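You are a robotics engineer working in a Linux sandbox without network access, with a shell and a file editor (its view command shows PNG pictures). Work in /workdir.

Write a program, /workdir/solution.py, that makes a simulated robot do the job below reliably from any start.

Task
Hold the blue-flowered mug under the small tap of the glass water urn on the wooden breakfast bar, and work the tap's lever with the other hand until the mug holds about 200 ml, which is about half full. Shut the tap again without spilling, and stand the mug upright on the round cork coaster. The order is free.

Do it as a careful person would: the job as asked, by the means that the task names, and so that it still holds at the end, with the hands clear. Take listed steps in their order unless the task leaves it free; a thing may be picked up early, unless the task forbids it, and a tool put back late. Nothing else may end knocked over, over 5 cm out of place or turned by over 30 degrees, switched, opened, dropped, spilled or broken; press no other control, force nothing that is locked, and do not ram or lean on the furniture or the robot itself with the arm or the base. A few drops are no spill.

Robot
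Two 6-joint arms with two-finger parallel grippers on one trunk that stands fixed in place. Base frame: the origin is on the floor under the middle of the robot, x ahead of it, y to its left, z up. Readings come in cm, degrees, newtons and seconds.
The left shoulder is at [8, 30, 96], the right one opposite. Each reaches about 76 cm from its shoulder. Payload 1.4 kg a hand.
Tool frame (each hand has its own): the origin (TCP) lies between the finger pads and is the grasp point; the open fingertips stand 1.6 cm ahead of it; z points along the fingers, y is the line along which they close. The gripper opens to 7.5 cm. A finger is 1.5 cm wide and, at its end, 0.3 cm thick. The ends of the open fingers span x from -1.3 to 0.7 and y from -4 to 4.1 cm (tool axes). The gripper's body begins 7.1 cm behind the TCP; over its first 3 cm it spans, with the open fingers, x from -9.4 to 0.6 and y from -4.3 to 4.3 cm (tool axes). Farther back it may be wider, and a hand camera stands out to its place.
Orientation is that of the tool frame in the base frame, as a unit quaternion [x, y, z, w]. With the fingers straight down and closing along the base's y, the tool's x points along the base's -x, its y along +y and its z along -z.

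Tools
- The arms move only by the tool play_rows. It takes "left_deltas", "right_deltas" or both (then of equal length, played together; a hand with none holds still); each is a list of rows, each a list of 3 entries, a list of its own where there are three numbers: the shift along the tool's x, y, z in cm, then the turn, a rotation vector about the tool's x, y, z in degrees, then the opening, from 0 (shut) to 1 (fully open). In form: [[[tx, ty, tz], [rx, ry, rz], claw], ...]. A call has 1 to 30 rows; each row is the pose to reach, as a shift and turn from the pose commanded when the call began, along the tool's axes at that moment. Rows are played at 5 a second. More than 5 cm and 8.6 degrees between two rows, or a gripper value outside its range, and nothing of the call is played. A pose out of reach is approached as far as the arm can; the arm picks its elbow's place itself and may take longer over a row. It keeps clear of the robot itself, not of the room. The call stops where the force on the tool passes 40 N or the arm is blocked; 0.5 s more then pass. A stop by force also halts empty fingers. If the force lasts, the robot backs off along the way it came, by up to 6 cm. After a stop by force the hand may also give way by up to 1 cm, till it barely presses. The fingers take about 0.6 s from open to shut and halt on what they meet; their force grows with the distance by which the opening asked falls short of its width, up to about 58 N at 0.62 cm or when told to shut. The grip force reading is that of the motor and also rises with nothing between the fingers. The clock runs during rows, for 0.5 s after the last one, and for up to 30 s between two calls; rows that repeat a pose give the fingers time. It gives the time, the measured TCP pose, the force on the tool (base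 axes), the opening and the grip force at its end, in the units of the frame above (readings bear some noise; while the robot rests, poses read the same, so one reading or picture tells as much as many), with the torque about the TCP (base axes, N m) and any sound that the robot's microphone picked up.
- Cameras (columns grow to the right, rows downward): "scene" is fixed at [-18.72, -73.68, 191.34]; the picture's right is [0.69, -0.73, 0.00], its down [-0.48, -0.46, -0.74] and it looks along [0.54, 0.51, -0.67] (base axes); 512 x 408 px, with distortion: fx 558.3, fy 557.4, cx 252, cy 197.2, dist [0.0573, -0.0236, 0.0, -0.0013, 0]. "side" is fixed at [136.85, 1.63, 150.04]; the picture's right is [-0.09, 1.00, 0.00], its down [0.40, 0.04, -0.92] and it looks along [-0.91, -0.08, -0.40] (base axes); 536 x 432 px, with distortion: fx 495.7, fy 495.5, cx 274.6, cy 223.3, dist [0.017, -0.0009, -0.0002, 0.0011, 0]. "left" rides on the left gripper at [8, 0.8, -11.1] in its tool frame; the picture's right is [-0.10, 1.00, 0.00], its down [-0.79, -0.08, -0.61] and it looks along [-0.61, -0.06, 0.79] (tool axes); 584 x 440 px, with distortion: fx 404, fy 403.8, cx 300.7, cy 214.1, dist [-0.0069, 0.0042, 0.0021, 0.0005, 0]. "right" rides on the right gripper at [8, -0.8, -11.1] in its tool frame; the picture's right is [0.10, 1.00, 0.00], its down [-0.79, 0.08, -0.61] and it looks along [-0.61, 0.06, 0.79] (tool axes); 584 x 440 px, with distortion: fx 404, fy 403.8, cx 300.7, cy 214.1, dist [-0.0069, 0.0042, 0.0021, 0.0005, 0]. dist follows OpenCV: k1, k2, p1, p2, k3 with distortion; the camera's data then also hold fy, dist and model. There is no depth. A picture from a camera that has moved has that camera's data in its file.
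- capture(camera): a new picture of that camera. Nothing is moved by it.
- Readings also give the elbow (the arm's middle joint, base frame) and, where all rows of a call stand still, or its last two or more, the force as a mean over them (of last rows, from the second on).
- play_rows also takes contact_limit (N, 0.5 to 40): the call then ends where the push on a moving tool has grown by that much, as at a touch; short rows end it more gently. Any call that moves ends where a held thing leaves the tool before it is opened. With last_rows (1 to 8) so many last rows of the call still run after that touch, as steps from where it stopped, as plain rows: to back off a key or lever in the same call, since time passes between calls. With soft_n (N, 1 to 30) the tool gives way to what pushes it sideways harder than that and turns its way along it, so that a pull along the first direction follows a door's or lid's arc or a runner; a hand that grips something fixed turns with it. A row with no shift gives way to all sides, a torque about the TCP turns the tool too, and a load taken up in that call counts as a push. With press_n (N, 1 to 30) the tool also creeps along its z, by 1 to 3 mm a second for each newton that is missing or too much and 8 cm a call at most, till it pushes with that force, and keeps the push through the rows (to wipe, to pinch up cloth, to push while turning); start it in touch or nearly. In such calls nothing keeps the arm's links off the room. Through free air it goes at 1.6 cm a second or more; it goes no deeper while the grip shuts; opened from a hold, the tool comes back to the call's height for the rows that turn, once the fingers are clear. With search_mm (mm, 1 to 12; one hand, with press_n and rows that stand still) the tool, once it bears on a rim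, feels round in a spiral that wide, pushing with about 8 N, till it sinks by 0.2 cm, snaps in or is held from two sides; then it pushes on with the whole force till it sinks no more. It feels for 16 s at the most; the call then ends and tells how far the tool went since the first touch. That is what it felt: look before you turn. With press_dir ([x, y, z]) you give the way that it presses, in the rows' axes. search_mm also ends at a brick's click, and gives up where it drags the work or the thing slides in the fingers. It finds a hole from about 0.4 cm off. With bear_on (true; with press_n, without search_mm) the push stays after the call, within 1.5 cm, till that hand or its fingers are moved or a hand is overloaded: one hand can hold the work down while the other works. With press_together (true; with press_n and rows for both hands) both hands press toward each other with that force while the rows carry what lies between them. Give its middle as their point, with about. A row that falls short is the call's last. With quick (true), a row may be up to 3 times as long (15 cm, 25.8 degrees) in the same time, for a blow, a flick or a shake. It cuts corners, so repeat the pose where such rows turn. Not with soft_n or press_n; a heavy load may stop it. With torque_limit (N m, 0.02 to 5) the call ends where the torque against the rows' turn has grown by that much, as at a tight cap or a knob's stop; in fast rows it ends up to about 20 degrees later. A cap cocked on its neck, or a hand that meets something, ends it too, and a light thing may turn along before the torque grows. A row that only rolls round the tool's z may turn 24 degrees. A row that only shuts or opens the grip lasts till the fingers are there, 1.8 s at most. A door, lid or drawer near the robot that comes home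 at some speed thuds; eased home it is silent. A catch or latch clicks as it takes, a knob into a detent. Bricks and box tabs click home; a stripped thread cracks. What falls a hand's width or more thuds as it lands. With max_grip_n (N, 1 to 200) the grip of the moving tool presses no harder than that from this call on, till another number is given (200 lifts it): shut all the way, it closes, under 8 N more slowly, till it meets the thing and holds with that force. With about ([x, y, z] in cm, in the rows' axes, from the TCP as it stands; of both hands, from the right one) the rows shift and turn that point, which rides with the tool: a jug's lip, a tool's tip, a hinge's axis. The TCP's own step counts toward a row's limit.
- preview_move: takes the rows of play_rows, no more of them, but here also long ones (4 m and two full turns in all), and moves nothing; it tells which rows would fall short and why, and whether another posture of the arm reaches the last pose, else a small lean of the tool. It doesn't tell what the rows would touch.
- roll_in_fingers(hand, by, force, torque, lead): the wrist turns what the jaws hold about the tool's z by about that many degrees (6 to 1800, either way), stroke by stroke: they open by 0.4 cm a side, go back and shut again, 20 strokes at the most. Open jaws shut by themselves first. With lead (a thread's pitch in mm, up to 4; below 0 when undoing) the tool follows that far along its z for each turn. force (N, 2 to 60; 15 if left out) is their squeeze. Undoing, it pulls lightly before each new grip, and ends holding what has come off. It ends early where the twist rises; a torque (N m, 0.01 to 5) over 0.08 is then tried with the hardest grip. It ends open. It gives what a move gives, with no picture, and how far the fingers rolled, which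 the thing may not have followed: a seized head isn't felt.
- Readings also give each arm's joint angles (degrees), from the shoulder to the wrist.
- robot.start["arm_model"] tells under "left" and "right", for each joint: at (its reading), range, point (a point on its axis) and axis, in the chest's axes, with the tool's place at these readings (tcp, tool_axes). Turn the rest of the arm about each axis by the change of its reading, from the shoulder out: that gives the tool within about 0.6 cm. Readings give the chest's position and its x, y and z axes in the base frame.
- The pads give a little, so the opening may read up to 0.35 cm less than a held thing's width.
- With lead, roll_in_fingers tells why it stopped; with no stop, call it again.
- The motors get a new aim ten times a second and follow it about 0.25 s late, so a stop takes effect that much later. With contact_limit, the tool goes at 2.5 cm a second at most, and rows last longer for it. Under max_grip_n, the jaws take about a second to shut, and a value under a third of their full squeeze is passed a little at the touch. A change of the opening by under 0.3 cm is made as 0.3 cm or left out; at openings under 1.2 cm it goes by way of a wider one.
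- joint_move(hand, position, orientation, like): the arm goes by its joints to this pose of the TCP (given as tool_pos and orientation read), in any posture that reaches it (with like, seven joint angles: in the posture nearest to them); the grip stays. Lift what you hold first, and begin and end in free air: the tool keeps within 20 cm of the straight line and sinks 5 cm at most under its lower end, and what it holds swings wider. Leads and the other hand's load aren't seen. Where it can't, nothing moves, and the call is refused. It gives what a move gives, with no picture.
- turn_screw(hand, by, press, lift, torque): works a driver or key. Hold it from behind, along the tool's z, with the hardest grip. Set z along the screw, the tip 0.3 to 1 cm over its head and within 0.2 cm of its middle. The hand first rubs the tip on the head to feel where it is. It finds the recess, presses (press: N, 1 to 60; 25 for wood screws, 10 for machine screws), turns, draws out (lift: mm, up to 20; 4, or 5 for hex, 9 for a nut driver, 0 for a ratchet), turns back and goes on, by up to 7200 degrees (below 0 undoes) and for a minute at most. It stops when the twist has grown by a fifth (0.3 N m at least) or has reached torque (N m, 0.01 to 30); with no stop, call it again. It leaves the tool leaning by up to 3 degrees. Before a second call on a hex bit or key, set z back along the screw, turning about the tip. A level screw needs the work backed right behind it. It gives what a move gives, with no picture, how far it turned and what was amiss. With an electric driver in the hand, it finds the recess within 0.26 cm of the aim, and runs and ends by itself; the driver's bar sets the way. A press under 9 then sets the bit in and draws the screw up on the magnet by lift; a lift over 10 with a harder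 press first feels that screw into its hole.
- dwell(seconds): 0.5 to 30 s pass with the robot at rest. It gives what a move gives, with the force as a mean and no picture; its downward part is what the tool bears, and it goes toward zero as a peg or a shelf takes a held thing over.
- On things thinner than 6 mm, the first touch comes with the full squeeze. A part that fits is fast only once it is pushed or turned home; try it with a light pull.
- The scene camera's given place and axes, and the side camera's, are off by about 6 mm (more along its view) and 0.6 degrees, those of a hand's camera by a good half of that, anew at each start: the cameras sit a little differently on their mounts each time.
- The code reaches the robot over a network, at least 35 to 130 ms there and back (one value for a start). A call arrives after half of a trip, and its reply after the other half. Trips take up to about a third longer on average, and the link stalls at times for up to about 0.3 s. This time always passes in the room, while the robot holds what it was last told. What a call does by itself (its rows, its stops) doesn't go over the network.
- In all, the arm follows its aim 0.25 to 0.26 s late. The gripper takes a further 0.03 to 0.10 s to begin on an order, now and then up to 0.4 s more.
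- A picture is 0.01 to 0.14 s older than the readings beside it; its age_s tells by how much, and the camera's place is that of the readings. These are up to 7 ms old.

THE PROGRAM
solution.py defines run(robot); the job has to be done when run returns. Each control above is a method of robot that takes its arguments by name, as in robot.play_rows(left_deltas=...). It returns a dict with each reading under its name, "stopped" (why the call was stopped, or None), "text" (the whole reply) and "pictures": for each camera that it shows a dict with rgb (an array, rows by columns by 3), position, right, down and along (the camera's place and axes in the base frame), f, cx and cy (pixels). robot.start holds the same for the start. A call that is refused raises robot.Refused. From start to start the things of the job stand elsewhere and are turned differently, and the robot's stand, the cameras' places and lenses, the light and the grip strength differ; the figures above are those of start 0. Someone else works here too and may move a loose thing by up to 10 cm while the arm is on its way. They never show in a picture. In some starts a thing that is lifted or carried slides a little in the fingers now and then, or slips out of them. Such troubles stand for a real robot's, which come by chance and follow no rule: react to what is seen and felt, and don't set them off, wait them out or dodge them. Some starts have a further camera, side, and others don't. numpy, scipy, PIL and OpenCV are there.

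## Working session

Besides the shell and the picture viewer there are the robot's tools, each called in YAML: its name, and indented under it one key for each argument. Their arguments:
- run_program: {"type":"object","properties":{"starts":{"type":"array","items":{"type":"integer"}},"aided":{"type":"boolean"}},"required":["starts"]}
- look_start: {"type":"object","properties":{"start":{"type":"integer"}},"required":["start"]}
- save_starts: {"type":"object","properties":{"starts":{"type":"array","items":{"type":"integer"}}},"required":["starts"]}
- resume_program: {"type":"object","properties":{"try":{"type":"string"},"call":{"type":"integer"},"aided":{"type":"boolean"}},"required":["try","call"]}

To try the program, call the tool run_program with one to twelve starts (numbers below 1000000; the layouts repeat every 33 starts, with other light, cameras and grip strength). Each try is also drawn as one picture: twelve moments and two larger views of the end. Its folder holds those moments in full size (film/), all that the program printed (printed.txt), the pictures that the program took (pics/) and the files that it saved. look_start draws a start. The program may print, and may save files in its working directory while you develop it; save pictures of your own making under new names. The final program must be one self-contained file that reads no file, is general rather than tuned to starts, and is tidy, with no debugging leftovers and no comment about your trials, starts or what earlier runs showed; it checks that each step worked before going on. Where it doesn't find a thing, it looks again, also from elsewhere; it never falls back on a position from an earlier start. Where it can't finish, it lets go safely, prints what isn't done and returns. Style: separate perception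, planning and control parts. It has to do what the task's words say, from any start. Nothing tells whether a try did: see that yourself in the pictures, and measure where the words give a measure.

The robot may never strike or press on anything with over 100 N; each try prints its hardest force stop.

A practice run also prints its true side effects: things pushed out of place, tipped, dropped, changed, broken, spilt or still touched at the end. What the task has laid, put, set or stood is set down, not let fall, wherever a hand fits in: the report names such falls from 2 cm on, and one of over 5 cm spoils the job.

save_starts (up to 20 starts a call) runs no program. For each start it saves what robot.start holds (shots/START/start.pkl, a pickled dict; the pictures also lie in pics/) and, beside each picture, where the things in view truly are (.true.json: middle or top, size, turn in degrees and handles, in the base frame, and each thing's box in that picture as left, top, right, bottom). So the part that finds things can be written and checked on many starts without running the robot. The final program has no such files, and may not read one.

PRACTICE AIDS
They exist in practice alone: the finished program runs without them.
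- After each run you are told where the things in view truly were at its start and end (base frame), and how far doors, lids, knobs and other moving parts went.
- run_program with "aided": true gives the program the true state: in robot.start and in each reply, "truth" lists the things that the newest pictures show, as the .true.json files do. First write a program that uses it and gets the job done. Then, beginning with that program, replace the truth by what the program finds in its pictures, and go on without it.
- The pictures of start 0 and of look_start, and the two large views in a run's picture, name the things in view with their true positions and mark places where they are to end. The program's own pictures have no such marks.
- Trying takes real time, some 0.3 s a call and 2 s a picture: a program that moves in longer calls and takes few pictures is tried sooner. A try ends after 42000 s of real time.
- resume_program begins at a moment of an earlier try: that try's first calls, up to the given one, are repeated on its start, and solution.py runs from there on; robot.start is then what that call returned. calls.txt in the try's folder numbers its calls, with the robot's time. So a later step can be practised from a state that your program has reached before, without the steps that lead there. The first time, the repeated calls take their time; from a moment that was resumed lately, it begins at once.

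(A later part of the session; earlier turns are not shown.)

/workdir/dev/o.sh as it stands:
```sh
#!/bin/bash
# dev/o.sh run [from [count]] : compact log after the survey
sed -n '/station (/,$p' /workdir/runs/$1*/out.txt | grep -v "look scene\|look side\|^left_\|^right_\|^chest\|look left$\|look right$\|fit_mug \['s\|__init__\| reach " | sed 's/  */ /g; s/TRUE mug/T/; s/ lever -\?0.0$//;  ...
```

```bash
cd /workdir; dev/o.sh 031_start143 | cut -c1-200 | grep -n -E "PRINT|pick_up|handle|sight|swing|shut|inspect|water|lever|pour|SOUND|look (left|right)" | head -120; cat src/35_mug.py
```

```text
3:#25 [42.5] pick_up 'right', pitch=50, flank=1, heading=120.0)
4: #28 [49.6] look right T [65.25 -19.65 95. ] yaw -68.0 tilt 0
7: handle 34.0 0.28 0.0
8: #30 [49.6] sight [58.44 -22.91 95.56] yaw -36 tilt 0.0
9:PRINT Could not fill the mug this time, as the mug's handle is not where it was.
12: #33 [57.3] look left T [65.45 -19.45 95. ] yaw -68.0 tilt 0
13: #36 [66.1] look right T [65.45 -19.45 95. ] yaw -68.0 tilt 0
18: handle -68.0 0.61 -0.36
21:#39 [70.5] pick_up 'right', pitch=50, flank=1, heading=105.0)
22: #41 [75.0] look right T [65.45 -19.45 95. ] yaw -68.0 tilt 0
25: handle 2.0 0.55 0.0
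26: #43 [75.0] sight [63.33 -20.21 95.1 ] yaw -66 tilt 0.0
27: #45 [77.2] look right T [65.45 -19.45 95. ] yaw -68.0 tilt 0
29: #45 [77.2] sight [63.37 -20.13 95.13] yaw -66 tilt 0.0
31: #48 [81.3] look right T [65.42 -19.52 95.1 ] yaw -70.0 tilt 1
33: #50 [83.4] look right T [65.52 -19.32 96.5 ] yaw -70.0 tilt 2
37: #52 [86.9] look right T [62.82 -21.24 96.9 ] yaw -102.0 tilt 0
40: #54 [90.4] look right T [59.34 -24.91 96.9 ] yaw -132.0 tilt 0
45: #60 [99.8] look right T [59.24 -24.81 95. ] yaw -132.0 tilt 0
48: handle -34.0 -0.01 -0.09
49: #62 [99.8] sight [56.62 -24.91 95.8 ] yaw -162 tilt 0.0
51:#62 [99.8] pick_up 'right', pitch=55, flank=0, heading=180.0)
52: #64 [104.4] look right T [59.24 -24.81 95. ] yaw -132.0 tilt 0
55: handle 30.0 0.17 0.04
56: #66 [104.4] sight [56.88 -25.62 95.18] yaw -132 tilt 0.0
57:PRINT Could not fill the mug this time, as the mug's handle is not where it was.
60: #69 [111.8] look left T [59.24 -24.81 95. ] yaw -132.0 tilt 0
61: #72 [120.8] look right T [59.24 -24.81 95. ] yaw -132.0 tilt 0
66: handle -132.0 0.32 -0.37
69:#75 [124.9] pick_up 'right', pitch=55, flank=0, heading=180.0)
70: #77 [128.8] look right T [59.24 -24.81 95. ] yaw -132.0 tilt 0
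73: handle 0.0 0.31 -0.04
74: #79 [128.8] sight [56.72 -25.86 95.11] yaw -132 tilt 0.0
75: #81 [130.9] look right T [59.24 -24.81 95. ] yaw -132.0 tilt 0
77: #81 [130.9] sight [57.04 -25.51 94.93] yaw -132 tilt 0.0
79: #85 [135.4] look right T [59.24 -24.81 95. ] yaw -132.0 tilt 0
81: #87 [137.5] look right T [58.71 -25.19 95.4 ] yaw -131.0 tilt 2
83:PRINT Could not fill the mug this time, as the mug has slipped.
85:SOUND 90 ["right hand out of reach, approached as far as the arm can: row 1 (row 1: the arm can't take that pose from this posture; short by 0.0 cm and 4.0 degrees)"]
88: #94 [151.9] look left T [59.31 -25.09 95. ] yaw -131.0 tilt 0
89: #97 [160.9] look right T [59.31 -25.09 95. ] yaw -131.0 tilt 0
94: handle -130.0 0.32 -0.36
97:#100 [165.1] pick_up 'right', pitch=55, flank=0, heading=180.0)
98: #102 [169.0] look right T [59.31 -25.09 95. ] yaw -131.0 tilt 0
101: handle 0.0 0.27 -0.06
102: #104 [169.0] sight [56.79 -26.1 95.07] yaw -130 tilt 0.0
103: #106 [171.2] look right T [59.31 -25.09 95. ] yaw -131.0 tilt 0
105: #106 [171.2] sight [56.99 -25.98 95. ] yaw -130 tilt 0.0
107: #110 [175.7] look right T [59.29 -25.17 95. ] yaw -130.0 tilt 0
109: #113 [178.8] look right T [59.66 -25.05 97. ] yaw -129.0 tilt 1
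113: #115 [182.7] look right T [62.75 -15.65 97. ] yaw -167.0 tilt 1
116: #117 [186.2] look right T [62.63 -10.41 96. ] yaw 156.0 tilt 13
121: #123 [195.4] look right T [62.71 -10.55 95. ] yaw 155.0 tilt 0
124: handle 0.0 0.47 -0.21
125: #125 [195.4] sight [59.97 -10.44 94.96] yaw 155 tilt 0.0
127:#125 [195.4] pick_up 'left', pitch=65, flank=0, heading=180.0)
128: #128 [206.5] look left T [62.71 -10.55 95. ] yaw 155.0 tilt 0
131: handle 0.0 0.69 -0.22
132: #130 [206.5] sight [60.59 -10.25 95.17] yaw 155 tilt 0.0
133: #132 [208.9] look left T [62.71 -10.55 95. ] yaw 155.0 tilt 0
135: #132 [208.9] sight [60.94 -10.12 95.12] yaw 155 tilt 0.0
137: #136 [213.2] look left T [62.73 -10.51 95. ] yaw 156.0 tilt 0
139: #139 [216.3] look left T [63.13 -10.81 97.3 ] yaw 156.0 tilt 2
143: #141 [219.8] look left T [66.03 -5.01 97. ] yaw 121.0 tilt 1
146:#142 [220.9] inspect
147: #143 [220.9] look left T [66.13 -5.01 96.8 ] yaw 121.0 tilt 1
150: #145 [225.3] look right T [66.13 -5.01 96.7 ] yaw 121.0 tilt 1
153: #147 [226.6] look right T [65.96 -4.1 96.5 ] yaw 122.0 tilt 0
156: lever 0.0 1.07
157: water [] lowest [1.75]
158: #147 [226.6] inspect (0.0, None) expected 0 dose 0 urn [66.28 -4.18 95.05] yaw 180 tilt 0.0
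159:#147 [226.6] pour 100.0
160:#147 [226.6] take_lever 0.0
161: #149 [232.7] look right T [65.96 -4. 96.5 ] yaw 122.0 tilt 0
164: #153 [236.9] look left T [65.96 -4. 96.6 ] yaw 122.0 tilt 0 lever 0.1
167: #154 [238.9] swing 0.0 -> 35.0 got 34.9 T [0.2, -0.45, -0.25] F [-15.0, -2.7, -2.5]
168:#156 [246.9] shut -0.09694650044522746 0.0
169: #157 [248.9] swing 35.1 -> -1.6 got -0.5 T [0.32, -0.28, 0.29] F [-11.7, -8.7, -0.2]
170: #158 [249.9] swing -0.5 -> -2.8 got -1.3 T [0.13, 0.23, 0.73] F [2.6, -0.2, 2.5]
172:#160 [252.8] inspect
173: #161 [252.8] look left T [66.06 -4. 96.8 ] yaw 122.0 tilt 1
176: #163 [258.8] look right T [66.06 -4. 96.8 ] yaw 122.0 tilt 1
179: lever 0.0 1.33
180: water [(3.6, 0.16)] lowest [1.75]
181: #163 [258.8] inspect (0.0, 96.86722219082047) expected 109 dose 352 urn [66.45 -4.62 95.1 ] yaw 179 tilt 0.0
182:#163 [258.8] pour 103.13277780917953
183:#163 [258.8] take_lever 0.0
184: #165 [264.9] look right T [66.06 -4. 96.8 ] yaw 122.0 tilt 1
187: #169 [269.1] look left T [66.06 -4. 96.8 ] yaw 122.0 tilt 1
190: #170 [271.2] swing 0.0 -> 35.0 got 34.6 T [0.02, -0.03, -0.23] F [-5.9, -0.2, -0.9]
191:#173 [281.1] shut 0.270643769445968 0.6692768350064568
192: #174 [283.1] swing 34.8 -> -1.9 got -0.9 T [0.12, 0.27, 0.66] F [-3.7, -5.1, 0.1]
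194:#176 [286.1] inspect
195: #177 [286.1] look left T [65.96 -3.9 97. ] yaw 122.0 tilt 1
198: #179 [292.0] look right T [65.96 -3.9 97. ] yaw 122.0 tilt 1
201: lever 0.0 1.34
202: water [(1.95, 0.1), (6.7, 0.27)] lowest [1.75]
203: #179 [292.0] inspect (0.0, 218.22139089451025) expected 199 dose 725 urn [66.48 -4.5 95.07] yaw 179 tilt 0.0
207: #182 [300.6] look left T [65.96 0.3 95.9 ] yaw 122.0 tilt 1
210: #184 [303.3] look left T [65.96 5.7 96.1 ] yaw 122.0 tilt 0
213: #186 [306.0] look left T [69.56 9.54 96.7 ] yaw 137.0 tilt 1
216: #188 [308.7] look left T [72.86 14.38 97.4 ] yaw 146.0 tilt 1
219: #190 [311.0] look left T [75.07 17.96 97.4 ] yaw 152.0 tilt 0
222: #193 [318.1] look right T [75.17 18.16 97.5 ] yaw 152.0 tilt 0
226: #195 [324.3] look left T [75.17 18.16 97.5 ] yaw 152.0 tilt 0
231: #205 [341.4] look left T [73.67 18.26 95.7 ] yaw 152.0 tilt 0
236:PRINT The mug stands on the coaster with about 218 ml of water.


# =====================================================================
# Perception: the mug and the water in it
# =====================================================================

# The mug's frame has its origin in the middle of the foot and x towards the handle.
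MUG_HEIGHT, MUG_FOOT, MUG_RIM, MUG_WALL, MUG_FLOOR = 10.0, 3.08, 4.22, 0.25, 0.65
HANDLE = np.array([(4.3, 0, 8.7), (5.9, 0, 9.15), (7.1, 0, 8.6), (7.75, 0, 7.2), (6.4, 0, 4.1), (3.8, 0, 2.5)])


def mug_radius(height):
    return MUG_FOOT + (MUG_RIM - MUG_FOOT) * height / MUG_HEIGHT


def mug_hull(pose):
    around = level(np.arange(0, 360, 15))
    return carry(pose, np.vstack([MUG_FOOT * around, MUG_RIM * around + MUG_HEIGHT * UP]))


def mug_outline(pose, view):
    """The silhouette of the mug's body."""
    eye = carry(inverse(pose), view.eye)
    facing = bearing(eye)
    half = np.degrees(np.arccos(np.clip(mug_radius(eye[2]) / np.hypot(*eye[:2]), -1, 1)))
    arc = np.linspace(-0.95, 0.95, 20)
    flanks = [Edges.line(MUG_FOOT * out, MUG_RIM * out + MUG_HEIGHT * UP, out, 24)
              for out in level(facing + half * np.array([-1, 1]))]
    foot = Edges.ring(MUG_FOOT, 0.1, facing + arc * half)
    rim = Edges.ring(MUG_RIM, MUG_HEIGHT - 0.1, facing + (180 + arc * (180 - half) if eye[2] > MUG_HEIGHT else arc * half))
    return Edges.join(flanks + [replace(foot, out=foot.out - 2 * UP), replace(rim, out=rim.out + 3 * UP)]).moved(pose)


def mug_edge(drop):
    return (np.maximum(drop("china"), 0) + np.abs(drop("blue"))) / 0.6 + np.maximum(-drop("green"), 0) / 0.5


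def fit_mug(views, pose, tilt=0.1, shift=1.0, height=0.4):
    """The mug's pose, if it is near the given one; its handle's bearing is left as it is."""
    def placed(x):
        return pose @ frame(5 * UP) @ nudge((x[0], x[1], 0, *x[2:])) @ frame(-5 * UP)

    x, share, seen = fit_outline(views, lambda x, view: mug_outline(placed(x), view), mug_edge,
                                 (tilt, tilt, shift, shift, height), (2, 3, 4))
    inside = carry(placed(x), 0.8 * mug_hull(frame()) * (1, 1, 0) + np.linspace(1, 9.8, 48)[:, None] * UP)
    china, shown = np.sum([view.values("china", inside) for view in views], (0, 2))
    note("   fit_mug", [v.name for v in views] if len(views) < 4 else len(views), x, round(share, 2), seen, round(china / max(shown, 1), 2), shown)
    return placed(x) if share > 0.25 and seen >= 20 and china > 0.8 * shown else None


def mug_scores(view, places):
    """How much a view looks like the blue and white mug standing at each of the places."""
    toward = unit((view.eye - places) * (1, 1, 0))[..., None, :]
    across = np.cross(toward, UP)
    heights, offsets = (a.reshape(-1, 1) for a in np.meshgrid([1.5, 3.5, 5.5, 7.5, 9.0], [-0.65, 0.0, 0.65]))
    inside = places[..., None, :] + heights * UP + mug_radius(heights) * (offsets * across + 0.6 * toward)
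    heights, offsets = (a.reshape(-1, 1) for a in np.meshgrid([0.5, 3.0, 5.5, 8.0], [-1.35, 1.35]))
    outside = places[..., None, :] + np.concatenate([heights * UP + mug_radius(heights) * offsets * across,
                                                     5.0 * toward + np.array([[-1.5], [1.5]]) * across], -2)
    china, shown = view.values("china", inside)
    beside, clear = view.values("china", outside)
    flowers = np.minimum(view.values("flowers", inside)[0].mean(-1) / 0.1, 1)
    return 2 * (china - 0.8 * shown).mean(-1) + (0.6 * clear - beside).mean(-1) + 0.4 * flowers


def handle_scores(view, pose, bearings):
    """How much a view shows a handle at each of the bearings, which are counted from the pose's x."""
    line = np.vstack([np.linspace(a, b, 5, endpoint=False) for a, b in zip(HANDLE, HANDLE[1:])])
    points = carry(pose, line @ np.swapaxes(turn(2, bearings), 1, 2))
    across = unit(np.cross(np.gradient(points, axis=1), points - view.eye))
    middle, shown = view.values("china", points)
    beside_body = middle - 0.4 - 0.3 * sum(view.values("china", points + s * across)[0] for s in (-0.75, 0.75))
    light = [view.values("light", points + s * across)[0] for s in (-0.6, -0.15, 0.15, 0.6)]
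    ridge = np.clip(np.minimum(light[1] - light[0], light[2] - light[3]) / 0.3, -0.3, 1) - view.values("flowers", points)[0]
    in_front = (points - pose[:3, 3]) @ unit((view.eye - pose[:3, 3]) * (1, 1, 0)) > 3
    over_body = sample(view.shadow(mug_hull(pose)).astype(np.float32), view.project(points)) > 0.5
    return (shown * np.where(over_body, 0.4 * in_front * ridge, beside_body)).mean(1)


def with_handle(views, pose, trust=0.0):
    """The mug's pose turned to where the views show its handle; trust is how much its present bearing counts."""
    bearings = np.arange(-180, 180, 2.0)
    votes = trust * np.exp(-0.5 * (bearings / 15) ** 2)
    for view in views:
        own = fit_mug([view], pose, shift=0.4, height=0.3)
        if own is not None:
            votes += handle_scores(view, own, bearings)
    votes = ndimage.gaussian_filter1d(votes, 1.5, mode="wrap")
    best = bearings[votes.argmax()]
    note("   handle", best, votes.max().round(2), votes[np.abs(wrap(bearings - best)) > 25].max().round(2))
    sure = votes.max() > votes[np.abs(wrap(bearings - best)) > 25].max() + 0.08
    return pose @ frame(axes=turn(2, best)) if sure else None


def find_mug(views, bar):
    """The pose of the mug, wherever it stands on the bar."""
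    places = bar.sheet(1.0, 42.0) + 0.3 * UP
    scores = sum(mug_scores(view, places) for view in views)
    note("   find_mug", scores.max().round(2))
    pose = fit_mug(views, frame(places.reshape(-1, 3)[scores.argmax()]), shift=1.5) if scores.max() > 0.7 else None
    return None if pose is None else with_handle(views, pose)


class Pattern:
    """The flowers on the near side of the mug, by which its slides in the fingers are followed."""

    SPREAD = np.array([4.0, 6.0, 4.0, 0.3, 0.2, 0.3])

    def __init__(self, view, mug):
        heights = np.arange(0.8, 9.7, 0.25)[:, None, None]
        out = level(bearing(carry(inverse(mug), view.eye)) + np.arange(-60, 61, 4.0))
        points = mug_radius(heights) * out + heights * UP
        pixels, shown = view.locate(carry(mug, points))
        self.points, self.tones = points[shown], sample(cv2.GaussianBlur(view.flowers, (0, 0), 4), pixels[shown])

    def follow(self, view, mug, tool):
        """The mug's pose, if it has stayed near the given one in the tool's pinch."""
        image = cv2.GaussianBlur(view.flowers, (0, 0), 4)

        def placed(x):
            return tool @ nudge(x * self.SPREAD) @ inverse(tool) @ mug

        def tones(x):
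            return sample(image, view.project(carry(placed(x), self.points)))

        x = least_squares(lambda x: np.r_[3 * (tones(x) - self.tones), x], np.zeros(6), loss="soft_l1", max_nfev=30).x
        alike = np.corrcoef(tones(x), self.tones)[0, 1]
        note("   pattern", x * self.SPREAD, round(alike, 2), len(self.points))
        return placed(x) if alike > 0.5 else None


def volume_at(height):
    """What the mug holds when the water stands at a height over its foot."""
    a, b = mug_radius(MUG_FLOOR) - 0.6 * MUG_WALL, mug_radius(height) - 0.6 * MUG_WALL
    return np.pi / 3 * (height - MUG_FLOOR) * (a * a + a * b + b * b)


def water_in(view, pose):
    """The volume of water, from the dark, greenish line that its surface draws round the far inner wall."""
    eye = carry(inverse(pose), view.eye)
    heights = np.arange(1.5, 9.6, 0.05)
    out = level(bearing(eye) + 180 + np.linspace(-75, 75, 61))
    z = (heights[:, None] - (mug_radius(heights)[:, None] - MUG_WALL) * (out @ pose[2, :3]))[..., None]
    rings = (mug_radius(z) - MUG_WALL) * out + z * UP
    at_rim = rings + (eye - rings) * (MUG_HEIGHT - z) / (eye[2] - z)
    light, shown = view.values("light", carry(pose, rings))
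    green = view.values("green", carry(pose, rings))[0]
    shown &= np.hypot(at_rim[..., 0], at_rim[..., 1]) < MUG_RIM - MUG_WALL - 0.2
    line = light[10:] + light[:-10] - 2 * light[5:-5] + 2 * (green[4:-6] - green[10:])
    shown = shown[10:] & shown[5:-5] & shown[:-10]
    strength = np.array([np.median(row[ok]) if ok.sum() >= 12 else 0.0 for row, ok in zip(line, shown)])
    clear = (strength == ndimage.maximum_filter1d(strength, 21)) & (strength > max(0.08, 0.55 * strength.max()))
    note("   water", [(round(h, 2), round(s, 2)) for h, s in zip(heights[5:-5].tolist(), strength.tolist()) if s > 0.04 and s == strength[np.abs(heights[5:-5] - h) < 0.5].max()], "lowest", heights[5:-5][shown.sum(1) >= 12][:1])
    return float(volume_at(heights[5:-5][clear][-1] + 0.1)) if clear.any() else None
```

```bash
cd /workdir; dev/o.sh 031_start137 | cut -c1-200 | head -60; echo ......; dev/o.sh 031_start133 | cut -c1-200 | head -90; grep -h "   handle" runs/02[5-9]*/out.txt runs/03*/out.txt | awk '{print $3, $2, $4}' | sort -n | head -30 | tr '\n' '|'
```

```text
 station (0.7675187623224385, Station(grip='left', pitch=55, flank=0, heading=180.0), yaw=-90.0, pitch=80, angle=35))
 legs 219 [('r', 50, -1, 255, [52.0, -13.0], 156), ('l', 55, 0, 180, [49.0, 1.0], 96)]
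#25 [41.9] pick_up 'right', pitch=50, flank=-1, heading=255.0)
 #28 [49.2] look right T [66.18 -19.58 95. ] yaw 98.0 tilt 0
 fit_mug ['right'] [-0. -0. 0.54 0.71 -0.16] 0.36 60 0.81 41.0
 fit_mug ['right'] [-0. -0. 0.01 0.03 -0.01] 0.36 60 0.81 41.0
 handle -60.0 0.05 -0.03
 #30 [49.2] sight [59.61 -18.66 94.7 ] yaw 36 tilt 0.0
PRINT Could not fill the mug this time, as the mug's handle is not where it was.
#30 [49.2] set_down
#31 [52.9] find_mug_again
 #33 [57.5] look left T [66.18 -19.58 95. ] yaw 98.0 tilt 0
 #36 [66.6] look right T [66.18 -19.58 95. ] yaw 98.0 tilt 0
 find_mug 4.84
 fit_mug 4 [0. -0. -0.65 -0.43 0.05] 0.61 333 0.99 191.0
 fit_mug ['left'] [0. -0. 0.08 -0.09 0.5 ] 0.88 76 0.99 48.0
 fit_mug ['right'] [-0. -0. -0.26 0.06 0.13] 0.9 84 1.0 48.0
 handle 98.0 1.03 -0.54
 station (0.7675187623224385, Station(grip='left', pitch=55, flank=0, heading=180.0), yaw=-90.0, pitch=80, angle=35))
 legs 294 [('r', 62, -1, 255, [52.0, -13.0], 158), ('l', 55, 0, 180, [49.0, 1.0], 98)]
#39 [70.9] pick_up 'right', pitch=62, flank=-1, heading=255.0)
 #41 [75.2] look right T [66.18 -19.58 95. ] yaw 98.0 tilt 0
 fit_mug ['right'] [-0. 0. -0.15 0.03 -0.04] 0.63 50 0.97 35.0
 fit_mug ['right'] [-0. -0. -0. -0. -0.] 0.63 50 0.97 35.0
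 handle -4.0 0.81 -0.15
 #43 [75.2] sight [66.26 -19.47 94.82] yaw 94 tilt 0.0
 #45 [77.4] look right T [66.18 -19.58 95. ] yaw 98.0 tilt 0
 fit_mug ['right'] [-0. 0. -0.22 -0.18 -0.06] 0.58 43 1.0 30.0
 #45 [77.4] sight [66.45 -19.67 94.76] yaw 94 tilt 0.0
 #49 [83.3] fingers right 0.0 gap 0.94 F [1.0, -0.1, -1.7] off [-0.03 0.19 0.52]
 #50 [83.3] look right T [66.57 -19.7 95.1 ] yaw 92.0 tilt 2
 fit_mug ['right'] [-0.57 0.29 0.05 -0.46 -0.06] 0.71 37 1.0 35.0
 #52 [85.4] look right T [66.73 -19.8 96.5 ] yaw 91.0 tilt 3
 pattern [0.56 -0.35 -0.15 -0. -0. -0. ] 1.0 647
 #52 [85.4] check_hold [66.8 -19.77 95.99] yaw 93 tilt 1.0 in hand [-0.36 -0.5 -0.65] [-0.3 1.42 -0.39]
#52 [85.4] carry_along
 #54 [88.9] look right T [58.98 -16.02 96.9 ] yaw 126.0 tilt 2
 pattern [-0.01 -0.03 -0.23 -0.04 -0.01 0.01] 0.98 647
 #54 [88.9] check_hold [59.11 -16.29 96.44] yaw 128 tilt 0.3 in hand [-0.42 -0.52 -0.63] [-0.29 1.62 -0.27]
 #56 [92.4] look right T [51.93 -12.31 97. ] yaw 156.0 tilt 2
 pattern [-0.15 -0.36 -0.01 0.01 0.01 0.02] 0.94 647
 #56 [92.4] check_hold [52.11 -12.48 96.54] yaw 158 tilt 0.5 in hand [-0.42 -0.59 -0.64] [-0.67 1.66 -0.17]
#58 [94.5] set_down
 #61 [99.4] fingers right 4.4 gap 4.41 F [2.7, 0.3, 1.6] off [0.04 -0.32 0.09]
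 #63 [102.4] look right T [52.23 -12.81 95. ] yaw 156.0 tilt 0
 fit_mug ['right'] [-0. -0. -0.32 0.37 0.14] 0.69 50 0.98 36.0
 fit_mug ['right'] [-0. -0. -0. 0.01 0. ] 0.69 50 0.98 36.0
 handle 0.0 0.47 0.13
 #65 [102.4] sight [52.47 -13.26 94.9 ] yaw 158 tilt 0.0
 legs 77 [('l', 55, 0, 180, [49.0, 1.0], 98)]
#65 [102.4] pick_up 'left', pitch=55, flank=0, heading=180.0)
 #68 [111.7] look left T [52.23 -12.81 95. ] yaw 156.0 tilt 0
 fit_mug ['left'] [-0. 0. 0.41 -0.57 0.3 ] 0.84 71 0.98 42.0
 fit_mug ['left'] [-0. 0. 0. -0. 0.] 0.82 71 0.98 42.0
 handle -2.0 0.69 -0.23
 #70 [111.7] sight [52.31 -12.58 95.2 ] yaw 156 tilt 0.0
 #72 [113.8] look left T [52.23 -12.81 95. ] yaw 156.0 tilt 0
 fit_mug ['left'] [0. 0. -0.26 -0.28 -0.01] 0.88 58 0.99 42.0
 #72 [113.8] sight [52.66 -12.43 95.19] yaw 156 tilt 0.0
 #74 [117.3] fingers left 0.0 gap 0.77 F [-1.7, 1.3, -0.5] off [0.06 0.05 -0.18]
......
 station (1.2577022005471323, Station(grip='left', pitch=65, flank=0, heading=180.0), yaw=-75.0, pitch=80, angle=35))
 legs 214 [('r', 50, -1, 270, [52.0, -6.0], 136), ('l', 65, 0, 180, [59.0, 1.0], 106)]
#25 [42.4] pick_up 'right', pitch=50, flank=-1, heading=270.0)
 #28 [50.1] look right T [50.71 -21.04 95. ] yaw 46.0 tilt 0
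 fit_mug ['right'] [-0. -0. 0.15 0.51 -0.19] 0.72 56 1.0 39.0
 fit_mug ['right'] [-0. -0. -0. 0. -0.] 0.72 56 1.0 39.0
 handle -2.0 0.81 -0.05
 #30 [50.1] sight [50.45 -19.83 95.13] yaw 44 tilt 0.0
 #32 [52.2] look right T [50.71 -21.04 95. ] yaw 46.0 tilt 0
 fit_mug ['right'] [-0. -0. -0.11 -0.3 -0.01] 0.79 44 1.0 33.0
 #32 [52.2] sight [50.57 -20.12 95.12] yaw 44 tilt 0.0
 #36 [58.1] fingers right 0.0 gap 0.81 F [0.9, 0.2, 0.8] off [0.11 0.24 0.47]
 #37 [58.1] look right T [50.89 -21.11 95.1 ] yaw 41.0 tilt 1
 fit_mug ['right'] [-1.34 -0.4 0.34 -0.17 -0.03] 0.85 41 1.0 31.0
 #40 [61.2] look right T [50.97 -21.39 95.8 ] yaw 40.0 tilt 1
 pattern [0.03 -0.3 -0.25 0.02 -0. 0.01] 1.0 700
 #40 [61.2] check_hold [50.95 -20.63 95.75] yaw 43 tilt 1.7 in hand [-0. -0.42 -0.58] [-1.41 0.54 -0.48]
#40 [61.2] carry_along
 #42 [65.4] look right T [52.93 -17. 97. ] yaw 88.0 tilt 1
 pattern [0.36 -0.08 0.32 -0.04 0.02 -0. ] 0.95 700
 #42 [65.4] check_hold [52.83 -16.06 96.86] yaw 90 tilt 0.6 in hand [0.02 -0.48 -0.55] [-1.45 0.53 -0.96]
 #44 [69.3] look right T [52.86 -6.36 96.8 ] yaw 133.0 tilt 1
 pattern [-1.23 -0.93 -0.58 -0.02 0.1 -0.05] 0.92 700
 #44 [69.3] check_hold [52.59 -5.56 96.87] yaw 136 tilt 1.0 in hand [0.16 -0.52 -0.48] [-2.49 0.17 0.26]
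#45 [70.3] set_down
 #48 [75.2] fingers right 4.4 gap 4.42 F [-2.1, -0.6, -1.2] off [0.03 0.04 0.38]
 #50 [78.8] look right T [52.81 -6.51 95. ] yaw 131.0 tilt 0
 fit_mug ['right'] [-0. -0. -0.4 0.18 0.13] 0.81 58 1.0 39.0
 fit_mug ['right'] [-0. -0. -0. 0.01 0. ] 0.81 58 1.0 39.0
 handle -8.0 0.62 -0.06
 #52 [78.8] sight [52.59 -6. 95.25] yaw 128 tilt 0.0
 legs 66 [('l', 65, 0, 180, [59.0, 1.0], 113)]
#52 [78.8] pick_up 'left', pitch=65, flank=0, heading=180.0)
 #55 [87.2] look left T [53.56 -13.76 95. ] yaw 133.0 tilt 0
 fit_mug ['left'] [-0. 0. -1.34 1.1 0.42] 0.28 78 0.84 48.0
 fit_mug ['left'] [0. -0. 0.07 0.01 0.05] 0.26 77 0.85 48.0
 handle 110.0 0.01 -0.01
 #57 [87.2] sight [52.55 -7.73 95.67] yaw 128 tilt 0.0
 #59 [89.7] look left T [53.56 -13.76 95. ] yaw 133.0 tilt 0
 fit_mug ['left'] [-0. -0. -0.48 0.14 0.15] 0.35 61 0.86 43.0
 #59 [89.7] sight [52.74 -8.19 95.82] yaw 128 tilt 0.0
 #61 [93.2] fingers left 0.0 gap 0.0 F [-1.2, 2.4, 0.4] off [-0.03 -0.2 0.01]
PRINT Could not fill the mug this time, as the fingers missed the mug.
#61 [93.2] set_down
 #62 [94.5] fingers left 4.4 gap 4.42 F [-3.4, 2.1, -0.5] off [-0.04 -0.21 0.01]
#64 [101.1] find_mug_again
 #66 [105.4] look left T [53.56 -13.76 95. ] yaw 133.0 tilt 0
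 #69 [113.9] look right T [53.56 -13.76 95. ] yaw 133.0 tilt 0
 find_mug 4.53
 fit_mug 4 [0. 0. 0.11 -0.3 0.59] 0.65 327 1.0 191.0
 fit_mug ['left'] [-0. -0. -0.22 0.14 0.15] 0.95 88 1.0 48.0
 fit_mug ['right'] [0. -0. -0.01 -0.01 0.18] 0.9 64 1.0 47.0
 handle 132.0 0.42 -0.48
 station (1.2577022005471323, Station(grip='left', pitch=65, flank=0, heading=180.0), yaw=-75.0, pitch=80, angle=35))
 legs 73 [('l', 65, 0, 180, [59.0, 1.0], 117)]
#72 [118.2] pick_up 'left', pitch=65, flank=0, heading=180.0)
 #74 [124.1] look left T [53.56 -13.76 95. ] yaw 133.0 tilt 0
 fit_mug ['left'] [-0.01 0. 0.16 -0.03 -0.32] 0.73 72 1.0 44.0
 fit_mug ['left'] [-0.01 0. 0. -0. -0. ] 0.73 72 1.0 44.0
 handle -2.0 0.5 -0.14
 #76 [124.1] sight [52.36 -12.94 95.29] yaw 130 tilt 0.0
 #78 [126.2] look left T [53.56 -13.76 95. ] yaw 133.0 tilt 0
 fit_mug ['left'] [0. 0. -0.27 0.01 -0.08] 0.65 53 1.0 42.0
 #78 [126.2] sight [52.53 -13.15 95.2 ] yaw 130 tilt 0.0
 #80 [129.6] fingers left 0.0 gap 0.73 F [-4.1, 4.1, 0.4] off [0.01 -0.11 0. ]
 #81 [129.6] look left T [53.49 -13.83 95.1 ] yaw 130.0 tilt 1
 fit_mug ['left'] [0.01 0. -0.03 -0.01 -0.01] 0.53 61 1.0 37.0
 #83 [131.7] look left T [53.39 -13.93 96.3 ] yaw 130.0 tilt 1
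 pattern [0.01 0.69 -0.02 0.01 -0. 0. ] 1.0 818
 #83 [131.7] check_hold [52.25 -12.95 96.22] yaw 130 tilt 1.7 in hand [0.13 -0.01 -0.09] [0.58 -0.62 0.11]
#83 [131.7] carry_along
 #85 [135.6] look left T [55.74 -4.29 97. ] yaw 132.0 tilt 2
 pattern [-0.33 -0.28 -0.04 -0.01 0. -0.01] 0.99 818
 #85 [135.6] check_hold [54.84 -3.12 96.78] yaw 132 tilt 0.3 in hand [0.1 -0.06 -0.05] [0.49 -0.34 0.42]
 #87 [139.0] look left T [60.02 0.37 97. ] yaw 105.0 tilt 2
 pattern [-0.09 0.14 0.07 0. 0. 0.01] 0.99 818
 #87 [139.0] check_hold [59.46 1.66 96.78] yaw 106 tilt 0.6 in hand [0.11 -0.08 -0.07] [0.39 -0.48 0.48]
#88 [140.1] inspect
 #89 [140.1] look left T [60.02 0.27 97. ] yaw 105.0 tilt 1
 pattern [-0.02 -0.06 -0.12 0.01 0. 0.01] 0.99 818
 #89 [140.1] check_hold [59.47 1.59 96.72] yaw 106 tilt 0.5 in hand [0.1 -0.08 -0.08] [0.49 -0.42 0.54]
 #91 [145.4] look right T [60.12 0.27 97. ] yaw 105.0 tilt 1
 fit_urn ['right'] [-0.28 -0.25 -0.35 0.23] 0.72 88
 fit_mug ['right'] [-2.1 0.35 -0.52 -0.17 1.08] 0.96 76 1.0 44.0
 #94 [147.7] look right T [59.62 1.07 96.9 ] yaw 105.0 tilt 1
 fit_urn ['right'] [0.11 0.12 0.11 0.09] 0.7 88
 fit_mug ['right'] [-2.09 -0.07 -0.57 -0.14 0.94] 0.94 71 1.0 41.0
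 lever 0.0 1.2
 water [] lowest [1.75]
 #94 [147.7] inspect (0.0, None) expected 0 dose 0 urn [62.27 1.76 95.22] yaw -180 tilt 0.0
-0.1 50.0 -0.12|-0.1 50.0 -0.26|-0.09 50.0 -0.13|-0.08 50.0 -0.19|-0.08 52.0 -0.12|-0.06 50.0 -0.13|-0.05 48.0 -0.26|-0.05 50.0 -0.21|-0.03 54.0 -0.18|-0.02 52.0 -0.11|-0.01 -34.0 -0.09|0.01 110.0 -0.01|0.04 -102.0 -0.56|0.05 -60.0 -0.03|0.06 -160.0 0.02|0.06 56.0 -0.24|0.06 6.0 -0.14|0.1 -32.0 0.07|0.11 -148.0 -0.39|0.12 -28.0 0.04|0.16 -12.0 0.06|0.17 158.0 -0.48|0.17 30.0 0.04|0.18 -2.0 -0.09|0.18 -24.0 -0.71|0.18 158.0 -0.47|0.18 158.0 -0.47|0.18 4.0 0.06|0.19 158.0 -0.47|0.19 158.0 -0.49|
```

```bash
cd /workdir; cat dev/lib.py dev/t41.py; cat src/20_views.py; cat src/30_bar.py; cat dev/mk.sh
```

```text
import glob,sys,pickle,json,time
sys.path.insert(0,'/workdir/dev')
for f in sorted(glob.glob('/workdir/src/*.py')): exec(compile(open(f).read(),f,'exec'))
VERBOSE=[False]
def note(*a):
    if VERBOSE[0]: print(*a)
from sheet import load,sheet
np.set_printoptions(precision=2,suppress=True,linewidth=170)
def tool_of(s,side): return frame(s[side+'_tool_pos'],Rotation.from_quat(s[side+'_orientation']).as_matrix())
def last(L,i): return next(s for _,s in L[i::-1] if 'clock' in s and 'left_tool_pos' in s)
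def truth(L,i=None): return {t['name']:t for _,s in L[:None if i is None else i+1] for t in s.get('truth') or []}
def views_of(L,idx,rig):
    V=[]
    for i in idx:
        s=L[i][1]
        for c,p in s['pictures'].items():
            if i==0 and c in SIDES: continue
            v=rig.view(c,p,last(L,i).get(c+'_finger_gap')); v.i=i; V.append(v)
    return V
def circ(c, r, z, n=90):
    a = np.linspace(0, 2 * np.pi, n); return np.c_[c[0] + r * np.cos(a), c[1] + r * np.sin(a), np.full(n, z)]
def draw(im, v, X, col, k=1, off=(0, 0), dots=0):
    uv = (v.project(X) - off + .5) * k - .5
    if dots:
        for u in uv.reshape(-1,2): cv2.circle(im, tuple(np.round(u * 16).astype(int)), int(16*dots), col, -1, cv2.LINE_AA, 4)
    else: cv2.polylines(im, [np.round(uv * 16).astype(np.int32)], False, col, 1, cv2.LINE_AA, 4)
def mug_axis(t): return np.array(t['centre']) - 2.0 * level(t['yaw'])
import os
def calibrated(name, upto=23, redo=False):
    L=load(name); rig=Rig(L[0][1]); f=f'/workdir/dev/cache/{name}.pkl'; os.makedirs('/workdir/dev/cache',exist_ok=True)
    idx=[i for i in range(min(upto,len(L))) if L[i][1]['pictures']]
    if redo or not os.path.exists(f):
        V=views_of(L,idx,rig); pairs=pickle.load(open(f,'rb'))[2] if os.path.exists(f) else matched_sights(V); rig.n=rig.calibrate(V,pairs)
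        pickle.dump(({s:rig.arms[s].offsets for s in SIDES},rig.mounts,pairs),open(f,'wb'))
    off,rig.mounts,rig.pairs=pickle.load(open(f,'rb'))
    for s in SIDES: rig.arms[s].offsets=off[s]
    return L,rig,views_of(L,idx,rig)
def runs(pat): return [os.path.basename(r) for r in sorted(glob.glob('/workdir/runs/'+pat))]
def truth_urn(T):
    if 'water filter urn tap' in T:
        t=T['water filter urn tap']; p=np.array(t['pivot']); d=bearing(np.array(t['handles'][0])-p)-t['now']; d=round(d/45)*45
    elif 'water filter urn' in T:
        t=T['water filter urn']; d=t['yaw']-90; p=np.array(t['centre'])+10*level(d)
    else: return None
    return frame((p[0],p[1],95),turn(2,float(d)))
def job_views(name, cams=SIDES):
    """(view, mug, coaster, urn as the program thought before the look, truth) for each look after the survey"""
    L=load(name); st=pickle.load(open(f'/workdir/runs/{name}/rig.pkl','rb')); rig=Rig(L[0][1]); rig.mounts=st['mounts']; out=[]
    for s in SIDES: rig.arms[s].offsets=st['off'][s]
    for i,cam,pose,sc,balls in st['marks']:
        if sc is None or cam not in cams: continue
        v=View(cam,L[i][1]['pictures'][cam]); v.i=i; v.pose=pose; v.run=name
        if cam in SIDES:
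            v.gap=last(L,i)[cam+'_finger_gap']; v.tool=pose@inverse(rig.camera(cam))
            for part in gripper_hulls(v.gap): v.cover(carry(v.tool,part),0.0,12)
        for s in SIDES:
            if s!=cam: v.cover_balls(*balls[s])
        hide_behind_urn(v,sc[2]); out.append((v,*sc,truth(L,i)))
    return out
def true_mug(T):
    t=T['floral mug']; return frame(mug_axis(t)-(0,0,5),turn(2,float(t['yaw'])))
def overlay(v,M,text=''):
    im=v.rgb[:,:,::-1].copy()
    if M is not None:
        e=mug_outline(M,v); ok=v.locate(e.points)[1]; draw(im,v,e.points[ok],(0,255,0),dots=1.5); draw(im,v,e.points[~ok],(0,0,255),dots=1)
    cv2.putText(im,f'{v.run[-2:]}:{v.i} {text}',(5,430),0,.7,(0,255,255),2); return im
exec(open('/workdir/dev/lib.py').read())
def state(name,call):
    L=load(name); st=pickle.load(open(f'/workdir/runs/{name}/rig.pkl','rb')); rig=Rig(L[0][1]); rig.mounts=st['mounts']
    for s in SIDES: rig.arms[s].offsets=st['off'][s]
    sc=[m for m in st['marks'] if m[0]>=call and m[3] is not None][0][3]
    return rig,Scene(Bar(st['bar']),sc[2],sc[1],sc[0])
if __name__=='__main__':
    VERBOSE[0]=True
    rig,sc=state('025_start15',52); print(sc.urn[:3,3],bearing(sc.urn[:3,0]),sc.mug[:3,3],sc.bar.inset(sc.mug[:3,3]),sc.bar.inset(sc.urn[:3,3]))
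    S=plan_station(rig.arms,sc); goal=S.mug(sc.urn)
    R=Roadmap(rig.arms,sc,goal[:3,3],False)
    print(wrap(R.yaws))
    c=R.costs(rig.arms,replace(S.grip),False)[:,12]; print('goal carrying',c[0,1]); print('start carrying',c[0,0]); print('start changing',c[1,0])
    for g in R.grips:
        c=R.costs(rig.arms,g,False); k=np.isfinite(c[1,:,0,0]); 
        if k.any(): print(g,YAWS[k],c[1,k,0,0])
    far=dijkstra(R.graph,directed=False,indices=R.standing[0,0]); 
    for j,g in enumerate(R.grips): print(g,np.isfinite(far[R.held[j]]).sum(), np.isfinite(far[R.held[j]][:,1]).sum())


# =====================================================================
# Perception: pictures and outlines
# =====================================================================

def read_pose(reading, side):
    return frame(reading[f"{side}_tool_pos"], Rotation.from_quat(reading[f"{side}_orientation"]).as_matrix())


def sample(image, pixels):
    """Interpolated values of an image at an array of pixels."""
    return ndimage.map_coordinates(image, [pixels[..., 1], pixels[..., 0]], order=1, mode="nearest")


def ramp(values, zero, one):
    return np.clip((values - zero) / (one - zero), 0, 1)


def gripper_hulls(gap):
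    """Corners of convex parts that cover the fingers and the gripper's body, in the tool frame."""
    finger = np.array([(0.7, 0, 1.6), (-0.7, 0, 1.6), (0.7, 0.2, 1.6), (-2.6, 0, -1.0), (0.8, 0, -7.0),
                       (-6.3, 0, -7.0), (0.8, 2.6, -7.0), (0.8, 2.4, -5.6)]) + (0, gap / 2, 0)
    body = np.array(list(itertools.product((-9.4, 0.6), (-4.6, 4.6), (-6.9, -9.0))))
    return [finger, finger * (1, -1, 1), body]


class View:
    """A picture with the pose of the camera that took it."""

    def __init__(self, name, picture):
        self.name = name
        self.tool = self.gap = None
        self.rgb = np.ascontiguousarray(picture["rgb"])
        axes = Rotation.from_matrix(np.c_[picture["right"], picture["down"], picture["along"]]).as_matrix()
        self.given = self.pose = frame(picture["position"], axes)
        self.lens = np.array([[picture["f"], 0, picture["cx"]], [0, picture.get("fy", picture["f"]), picture["cy"]], [0, 0, 1]])
        self.dist = np.array(picture.get("dist", np.zeros(5)), float)
        self.range = np.zeros(self.rgb.shape[:2], np.float32)
        self.range[2:-2, 2:-2] = np.inf
        logs = np.log(cv2.GaussianBlur(self.rgb.astype(np.float32), (0, 0), 0.7) + 20)
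        self.light, self.blue = logs.mean(2), logs[..., 2]
        self.cool = logs[..., 2] - logs[..., 0]
        self.green = 2 * logs[..., 1] - logs[..., 0] - logs[..., 2]
        navy = ramp(ndimage.gaussian_filter(self.cool + 2 * self.green, 1.0), 0.25, 0.5) * ramp(self.light, 4.8, 4.5)
        self.china = ramp(self.cool, -0.42, -0.07) * (1 - navy)
        self.flowers = ramp(self.cool, 0.2, 0.4) * (1 - navy)

    @property
    def eye(self):
        return self.pose[:3, 3]

    def project(self, points):
        """Pixels of points; those behind the camera fall far outside the picture."""
        v = (np.asarray(points, float) - self.eye) @ self.pose[:3, :3]
        depth = np.maximum(v[..., 2], 1e-3)
        x, y = np.clip(v[..., 0] / depth, -1.5, 1.5), np.clip(v[..., 1] / depth, -1.5, 1.5)
        k1, k2, p1, p2, k3 = self.dist
        r2 = np.minimum(x * x + y * y, 1.5)
        gain = 1 + r2 * (k1 + r2 * (k2 + r2 * k3))
        u = x * gain + 2 * p1 * x * y + p2 * (r2 + 2 * x * x)
        w = y * gain + p1 * (r2 + 2 * y * y) + 2 * p2 * x * y
        return np.stack([self.lens[0, 0] * u + self.lens[0, 2], self.lens[1, 1] * w + self.lens[1, 2]], -1)

    def sights(self, pixels):
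        """Unit rays through pixels, in the camera's axes."""
        flat = cv2.undistortPoints(np.asarray(pixels, float).reshape(-1, 1, 2), self.lens, self.dist)[:, 0]
        return unit(np.c_[flat, np.ones(len(flat))])

    def locate(self, points):
        """Pixels of points, and which of them lie in the picture and are not hidden."""
        pixels = self.project(points)
        u, w = (np.clip(np.rint(pixels[..., k]), 0, self.range.shape[1 - k] - 1).astype(int) for k in (0, 1))
        return pixels, self.range[w, u] > np.linalg.norm(points - self.eye, axis=-1)

    def values(self, channel, points):
        """A channel's values at points, with 0 where they are not shown, and which are shown."""
        pixels, shown = self.locate(points)
        return sample(getattr(self, channel), pixels) * shown, shown

    def shadow(self, corners, margin=1):
        """The pixels that a convex body covers."""
        mask = np.zeros(self.range.shape, np.uint8)
        hull = cv2.convexHull(np.rint(self.project(corners)).astype(np.int32))
        cv2.fillConvexPoly(mask, hull, 1)
        return cv2.polylines(mask, [hull], True, 1, margin) > 0

    def cover(self, corners, beyond, margin=3):
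        """Notes that a convex body hides what lies beyond some distance."""
        if ((corners - self.eye) @ self.pose[:3, 2]).min() > 0.5:
            self.range[self.shadow(corners, margin) & (self.range > beyond)] = beyond

    def cover_balls(self, centres, radii):
        for centre, radius in zip(centres, radii):
            axes = np.linalg.svd((centre - self.eye)[None])[2][[1, 2, 0]]
            self.cover(centre + radius * level(np.arange(0, 360, 30)) @ axes, np.linalg.norm(centre - self.eye))


@dataclass
class Edges:
    """Points on an outline, its direction there, the way out of the thing, and which points can be seen."""
    points: np.ndarray
    along: np.ndarray
    out: np.ndarray
    seen: np.ndarray

    @staticmethod
    def join(parts):
        return Edges(*(np.concatenate([getattr(p, name) for p in parts]) for name in ("points", "along", "out", "seen")))

    @staticmethod
    def line(a, b, out, count, seen=True):
        a, b = np.asarray(a, float), np.asarray(b, float)
        points = a + (b - a) * ((np.arange(count) + 0.5) / count)[:, None]
        return Edges(points, np.tile(unit(b - a), (count, 1)), np.tile(out, (count, 1)), np.full(count, seen))

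    @staticmethod
    def ring(radius, height, bearings):
        out = level(bearings)
        return Edges(radius * out + height * UP, level(bearings + 90), out, np.ones(len(out), bool))

    @staticmethod
    def rod(a, b, radius, eye, count):
        """Both flanks of a round rod, as seen from the eye."""
        a, b = np.asarray(a, float), np.asarray(b, float)
        across = unit(np.cross(b - a, eye - a))
        return Edges.join([Edges.line(a + radius * out, b + radius * out, out, count) for out in (across, -across)])

    def moved(self, pose):
        return Edges(carry(pose, self.points), self.along @ pose[:3, :3].T, self.out @ pose[:3, :3].T, self.seen)


def edge_profiles(view, edges, contrast, steps):
    """The outline's pixels, its outward normals, and the edge strength at steps of half a pixel along those."""
    pixels = view.project(edges.points)
    along = view.project(edges.points + 0.02 * edges.along) - pixels
    normals = unit(np.c_[along[:, 1], -along[:, 0]] + 1e-9)
    normals *= np.where(((view.project(edges.points + 0.02 * edges.out) - pixels) * normals).sum(1) < 0, -1, 1)[:, None]
    spots = pixels[:, None] + np.arange(steps[0] - 1, steps[-1] + 1.25, 0.5)[:, None] * normals[:, None]
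    sideways = normals[:, None, ::-1] * (1, -1)

    def drop(channel):
        image = getattr(view, channel)
        profile = (sample(image, spots - sideways) + sample(image, spots + sideways)) / 2
        return profile[:, :-4] - profile[:, 4:]

    return pixels, normals, np.clip(contrast(drop), 0, 4)


def fit_outline(views, outline, contrast, spread, searched=(), reaches=(0.7, 0.5, 0.3, 0.2, 0.15), masked=True):
    """Adjusts parameters from zero till outline(parameters, view) lies on edges in the pictures.

    contrast(drop) rates an edge from drop(channel), a channel's fall on the way out; 1 is a clear edge.
    The searched parameters are first tried over twice their spread. The reaches are search widths in cm.
    Returns the parameters, the share of the visible outline that lies on an edge, and how many of its points are visible.
    """
    spread = np.asarray(spread, float)

    def measure(x, reach):
        for view in views:
            edges = outline(x, view)
            seen = edges.seen & (view.locate(edges.points)[1] | (not masked))
            if seen.sum() >= 4:
                per_cm = view.lens[0, 0] / np.linalg.norm(edges.points[seen].mean(0) - view.eye)
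                wide = int(np.clip(np.ceil(reach * per_cm), 3, 120))
                steps = np.arange(-wide, wide + 0.25, 0.5)
                pixels, normals, strength = edge_profiles(view, edges, contrast, steps)
                moves = [view.project(outline(x + 1e-3 * d, view).points) - pixels for d in np.diag(spread)]
                yield 1e3 * np.stack([(m * normals).sum(1) for m in moves], 1)[seen], steps, strength[seen], per_cm

    x = np.zeros(len(spread))
    if searched:
        trials = np.array(list(itertools.product(*(np.arange(-2, 2.1, 0.2) if k in searched else [0] for k in range(len(x))))))
        votes = -1.5 * (trials ** 2).sum(1)
        for slopes, steps, strength, per_cm in measure(x, 4.0):
            strength = ndimage.maximum_filter1d(np.minimum(strength, 1), 2 * int(0.25 * per_cm) + 3, 1)
            index = np.clip(np.rint(2 * (slopes @ trials.T - steps[0])), 0, len(steps) - 1).astype(int)
            votes += np.take_along_axis(strength, index, 1).sum(0)
        x = trials[votes.argmax()] * spread
    share, count = 0.0, 0
    for reach in reaches:
        rows = []
        for slopes, steps, strength, per_cm in measure(x, reach):
            best = (np.sqrt(strength) * np.exp(-0.5 * (steps / steps[-1]) ** 2)).argmax(1)
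            near = strength ** 2 * (np.abs(steps - steps[best, None]) <= 1.5) + 1e-9
            rows.append((slopes, (near * steps).sum(1) / near.sum(1), np.minimum(strength[np.arange(len(best)), best], 1),
                         np.full(len(best), max(0.25 * steps[-1], 0.06 * per_cm, 1.0))))
        if not rows:
            return x, 0.0, 0
        slopes, gaps, weights, scales = map(np.concatenate, zip(*rows))
        step = np.zeros(len(x))
        for widen in (3, 2, 1, 1, 1):
            w = weights / (1 + ((gaps - slopes @ step) / (scales * widen)) ** 2) ** 2 / (2 * scales) ** 2
            step = np.linalg.solve((slopes.T * w) @ slopes + np.eye(len(x)), slopes.T @ (w * gaps) - x / spread)
        x = x + step * spread
        share, count = float(np.mean(weights * (np.abs(gaps - slopes @ step) < 1.5 * scales))), len(gaps)
    return x, share, count


# =====================================================================
# Perception: the bar and the coaster
# =====================================================================

BAR_WIDTH = 56.0
COASTER_RADIUS, COASTER_HEIGHT = 4.55, 0.7


@dataclass
class Bar:
    """The bar's top. Its frame has x pointing out over the near end, y along that end, and z = 0 on the top."""
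    pose: np.ndarray

    @property
    def top(self):
        return self.pose[2, 3]

    def inset(self, points):
        """How far inside the top's edges points lie."""
        local = carry(inverse(self.pose), points)
        return np.minimum(-local[..., 0], BAR_WIDTH / 2 - np.abs(local[..., 1]))

    def sheet(self, step, length=48.0):
        """Points that cover the near part of the top."""
        return carry(self.pose, grid(np.arange(-length, 0, step), np.arange(-BAR_WIDTH / 2, BAR_WIDTH / 2, step)))


def matched_spots(views, pairs):
    """Where the matched rays cross."""
    spots = []
    for a, b, first, second in pairs:
        ra, rb = first @ views[a].pose[:3, :3].T, second @ views[b].pose[:3, :3].T
        normal, line = np.cross(ra, rb), views[b].eye - views[a].eye
        sine = np.linalg.norm(normal, axis=1) + 1e-9
        far = (np.cross(line, rb) * normal).sum(1) / sine ** 2
        spots.append((views[a].eye + far[:, None] * ra)[(sine > 0.15) & (np.abs(normal @ line) < 0.3 * sine) & (far > 10)])
    return np.vstack(spots)


def laid_flat(view, image, points):
    """An image's values at a sheet of points, and where the view shows them."""
    pixels, shown = view.locate(points)
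    return cv2.remap(image, pixels.astype(np.float32), None, cv2.INTER_LINEAR), shown


def likeness(views, points, spots):
    """The share of the views in which points have the colour that the spots have there."""
    total = count = np.zeros(points.shape[:2])
    for view in views:
        tone = np.dstack([view.light / 0.35, view.cool / 0.12, view.green / 0.07])
        known, shown = laid_flat(view, tone, spots[None])
        if shown.sum() >= 20:
            found, seen = laid_flat(view, tone, points)
            total = total + seen * np.exp(-0.25 * ((found - np.median(known[shown], 0)) ** 2).sum(-1))
            count = count + seen
    return total / np.maximum(count, 2)


def find_bar(views, pairs):
    """The bar's top is the level on which most matched spots lie, as far as it keeps their colour."""
    spots = matched_spots(views, pairs)
    spots = spots[(spots[:, 0] > 30) & (spots[:, 0] < 85) & (np.abs(spots[:, 1]) < 50) & (spots[:, 2] > 70)]
    near = np.abs(spots[:, None, 2] - spots[:, 2]) < 0.6
    if len(spots) == 0 or near.sum(1).max() < 40:
        return None
    spots = spots[near[near.sum(1).argmax()]]
    middle = np.median(spots, 0)
    steps = np.arange(-60, 60, 0.5)
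    gain = likeness(views, middle + grid(steps, steps), spots) - 0.5
    best = (0.0, None)
    for heading in np.arange(110.0, 250.5, 1.0):
        cells = sample(gain.T, (grid(steps[20:-20], steps)[..., :2] @ turn(2, heading)[:2, :2].T + 60) * 2)
        sums = ndimage.uniform_filter1d(cells.cumsum(0), int(2 * BAR_WIDTH) + 1, 1, mode="nearest")
        sums[60:] -= 0.5 * sums[:-60].copy()
        end, across = np.unravel_index(sums.argmax(), sums.shape)
        if sums[end, across] > best[0]:
            best = (sums[end, across], frame(middle, turn(2, heading)) @ frame((steps[20 + end], steps[across], 0)))
    return Bar(best[1]) if best[0] > 5 else None


def fit_coaster(views, place, spread=0.8):
    """The middle of the coaster's top, if it lies near the place."""
    rim = Edges.ring(COASTER_RADIUS, 0.0, np.arange(0, 360, 6.0))
    shift, share, seen = fit_outline(views, lambda x, view: rim.moved(frame(place + x)), lambda drop: drop("light") / 0.2,
                                     (spread, spread, 0.2), (0, 1))
    note("   fit_coaster", [v.name for v in views], shift, round(share, 2), seen)
    return place + shift if share > 0.35 and seen >= 20 else None


def find_coaster(views, bar):
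    """The coaster is the light brown disc on the bar."""
    places = bar.sheet(0.7, 42.0) + COASTER_HEIGHT * UP
    around = level(np.arange(0, 360, 20.0))
    steps, count = 0.0, 0.0
    for view in views:
        inner, seen = view.values("light", places[:, :, None] + (COASTER_RADIUS - 0.9) * around)
        outer, too = view.values("light", places[:, :, None] + (COASTER_RADIUS + 1.1) * around)
        brown = view.values("china", places[:, :, None] + (COASTER_RADIUS - 0.9) * around)[0] < 0.75
        steps = steps + (seen & too) * np.where(brown, np.clip((inner - outer) / 0.2, -1, 1), -0.3)
        count = count + (seen & too)
    scores = np.sort(steps / np.maximum(count, max(1, len(views) / 5)), -1)[..., :-3].mean(-1)
    note("   find_coaster", scores.max().round(2))
    return fit_coaster(views, places.reshape(-1, 3)[scores.argmax()]) if scores.max() > 0.35 else None
#!/bin/bash
cd /workdir; cat src/*.py dev/log.py "$@" > solution.py; python3 -m py_compile solution.py
```

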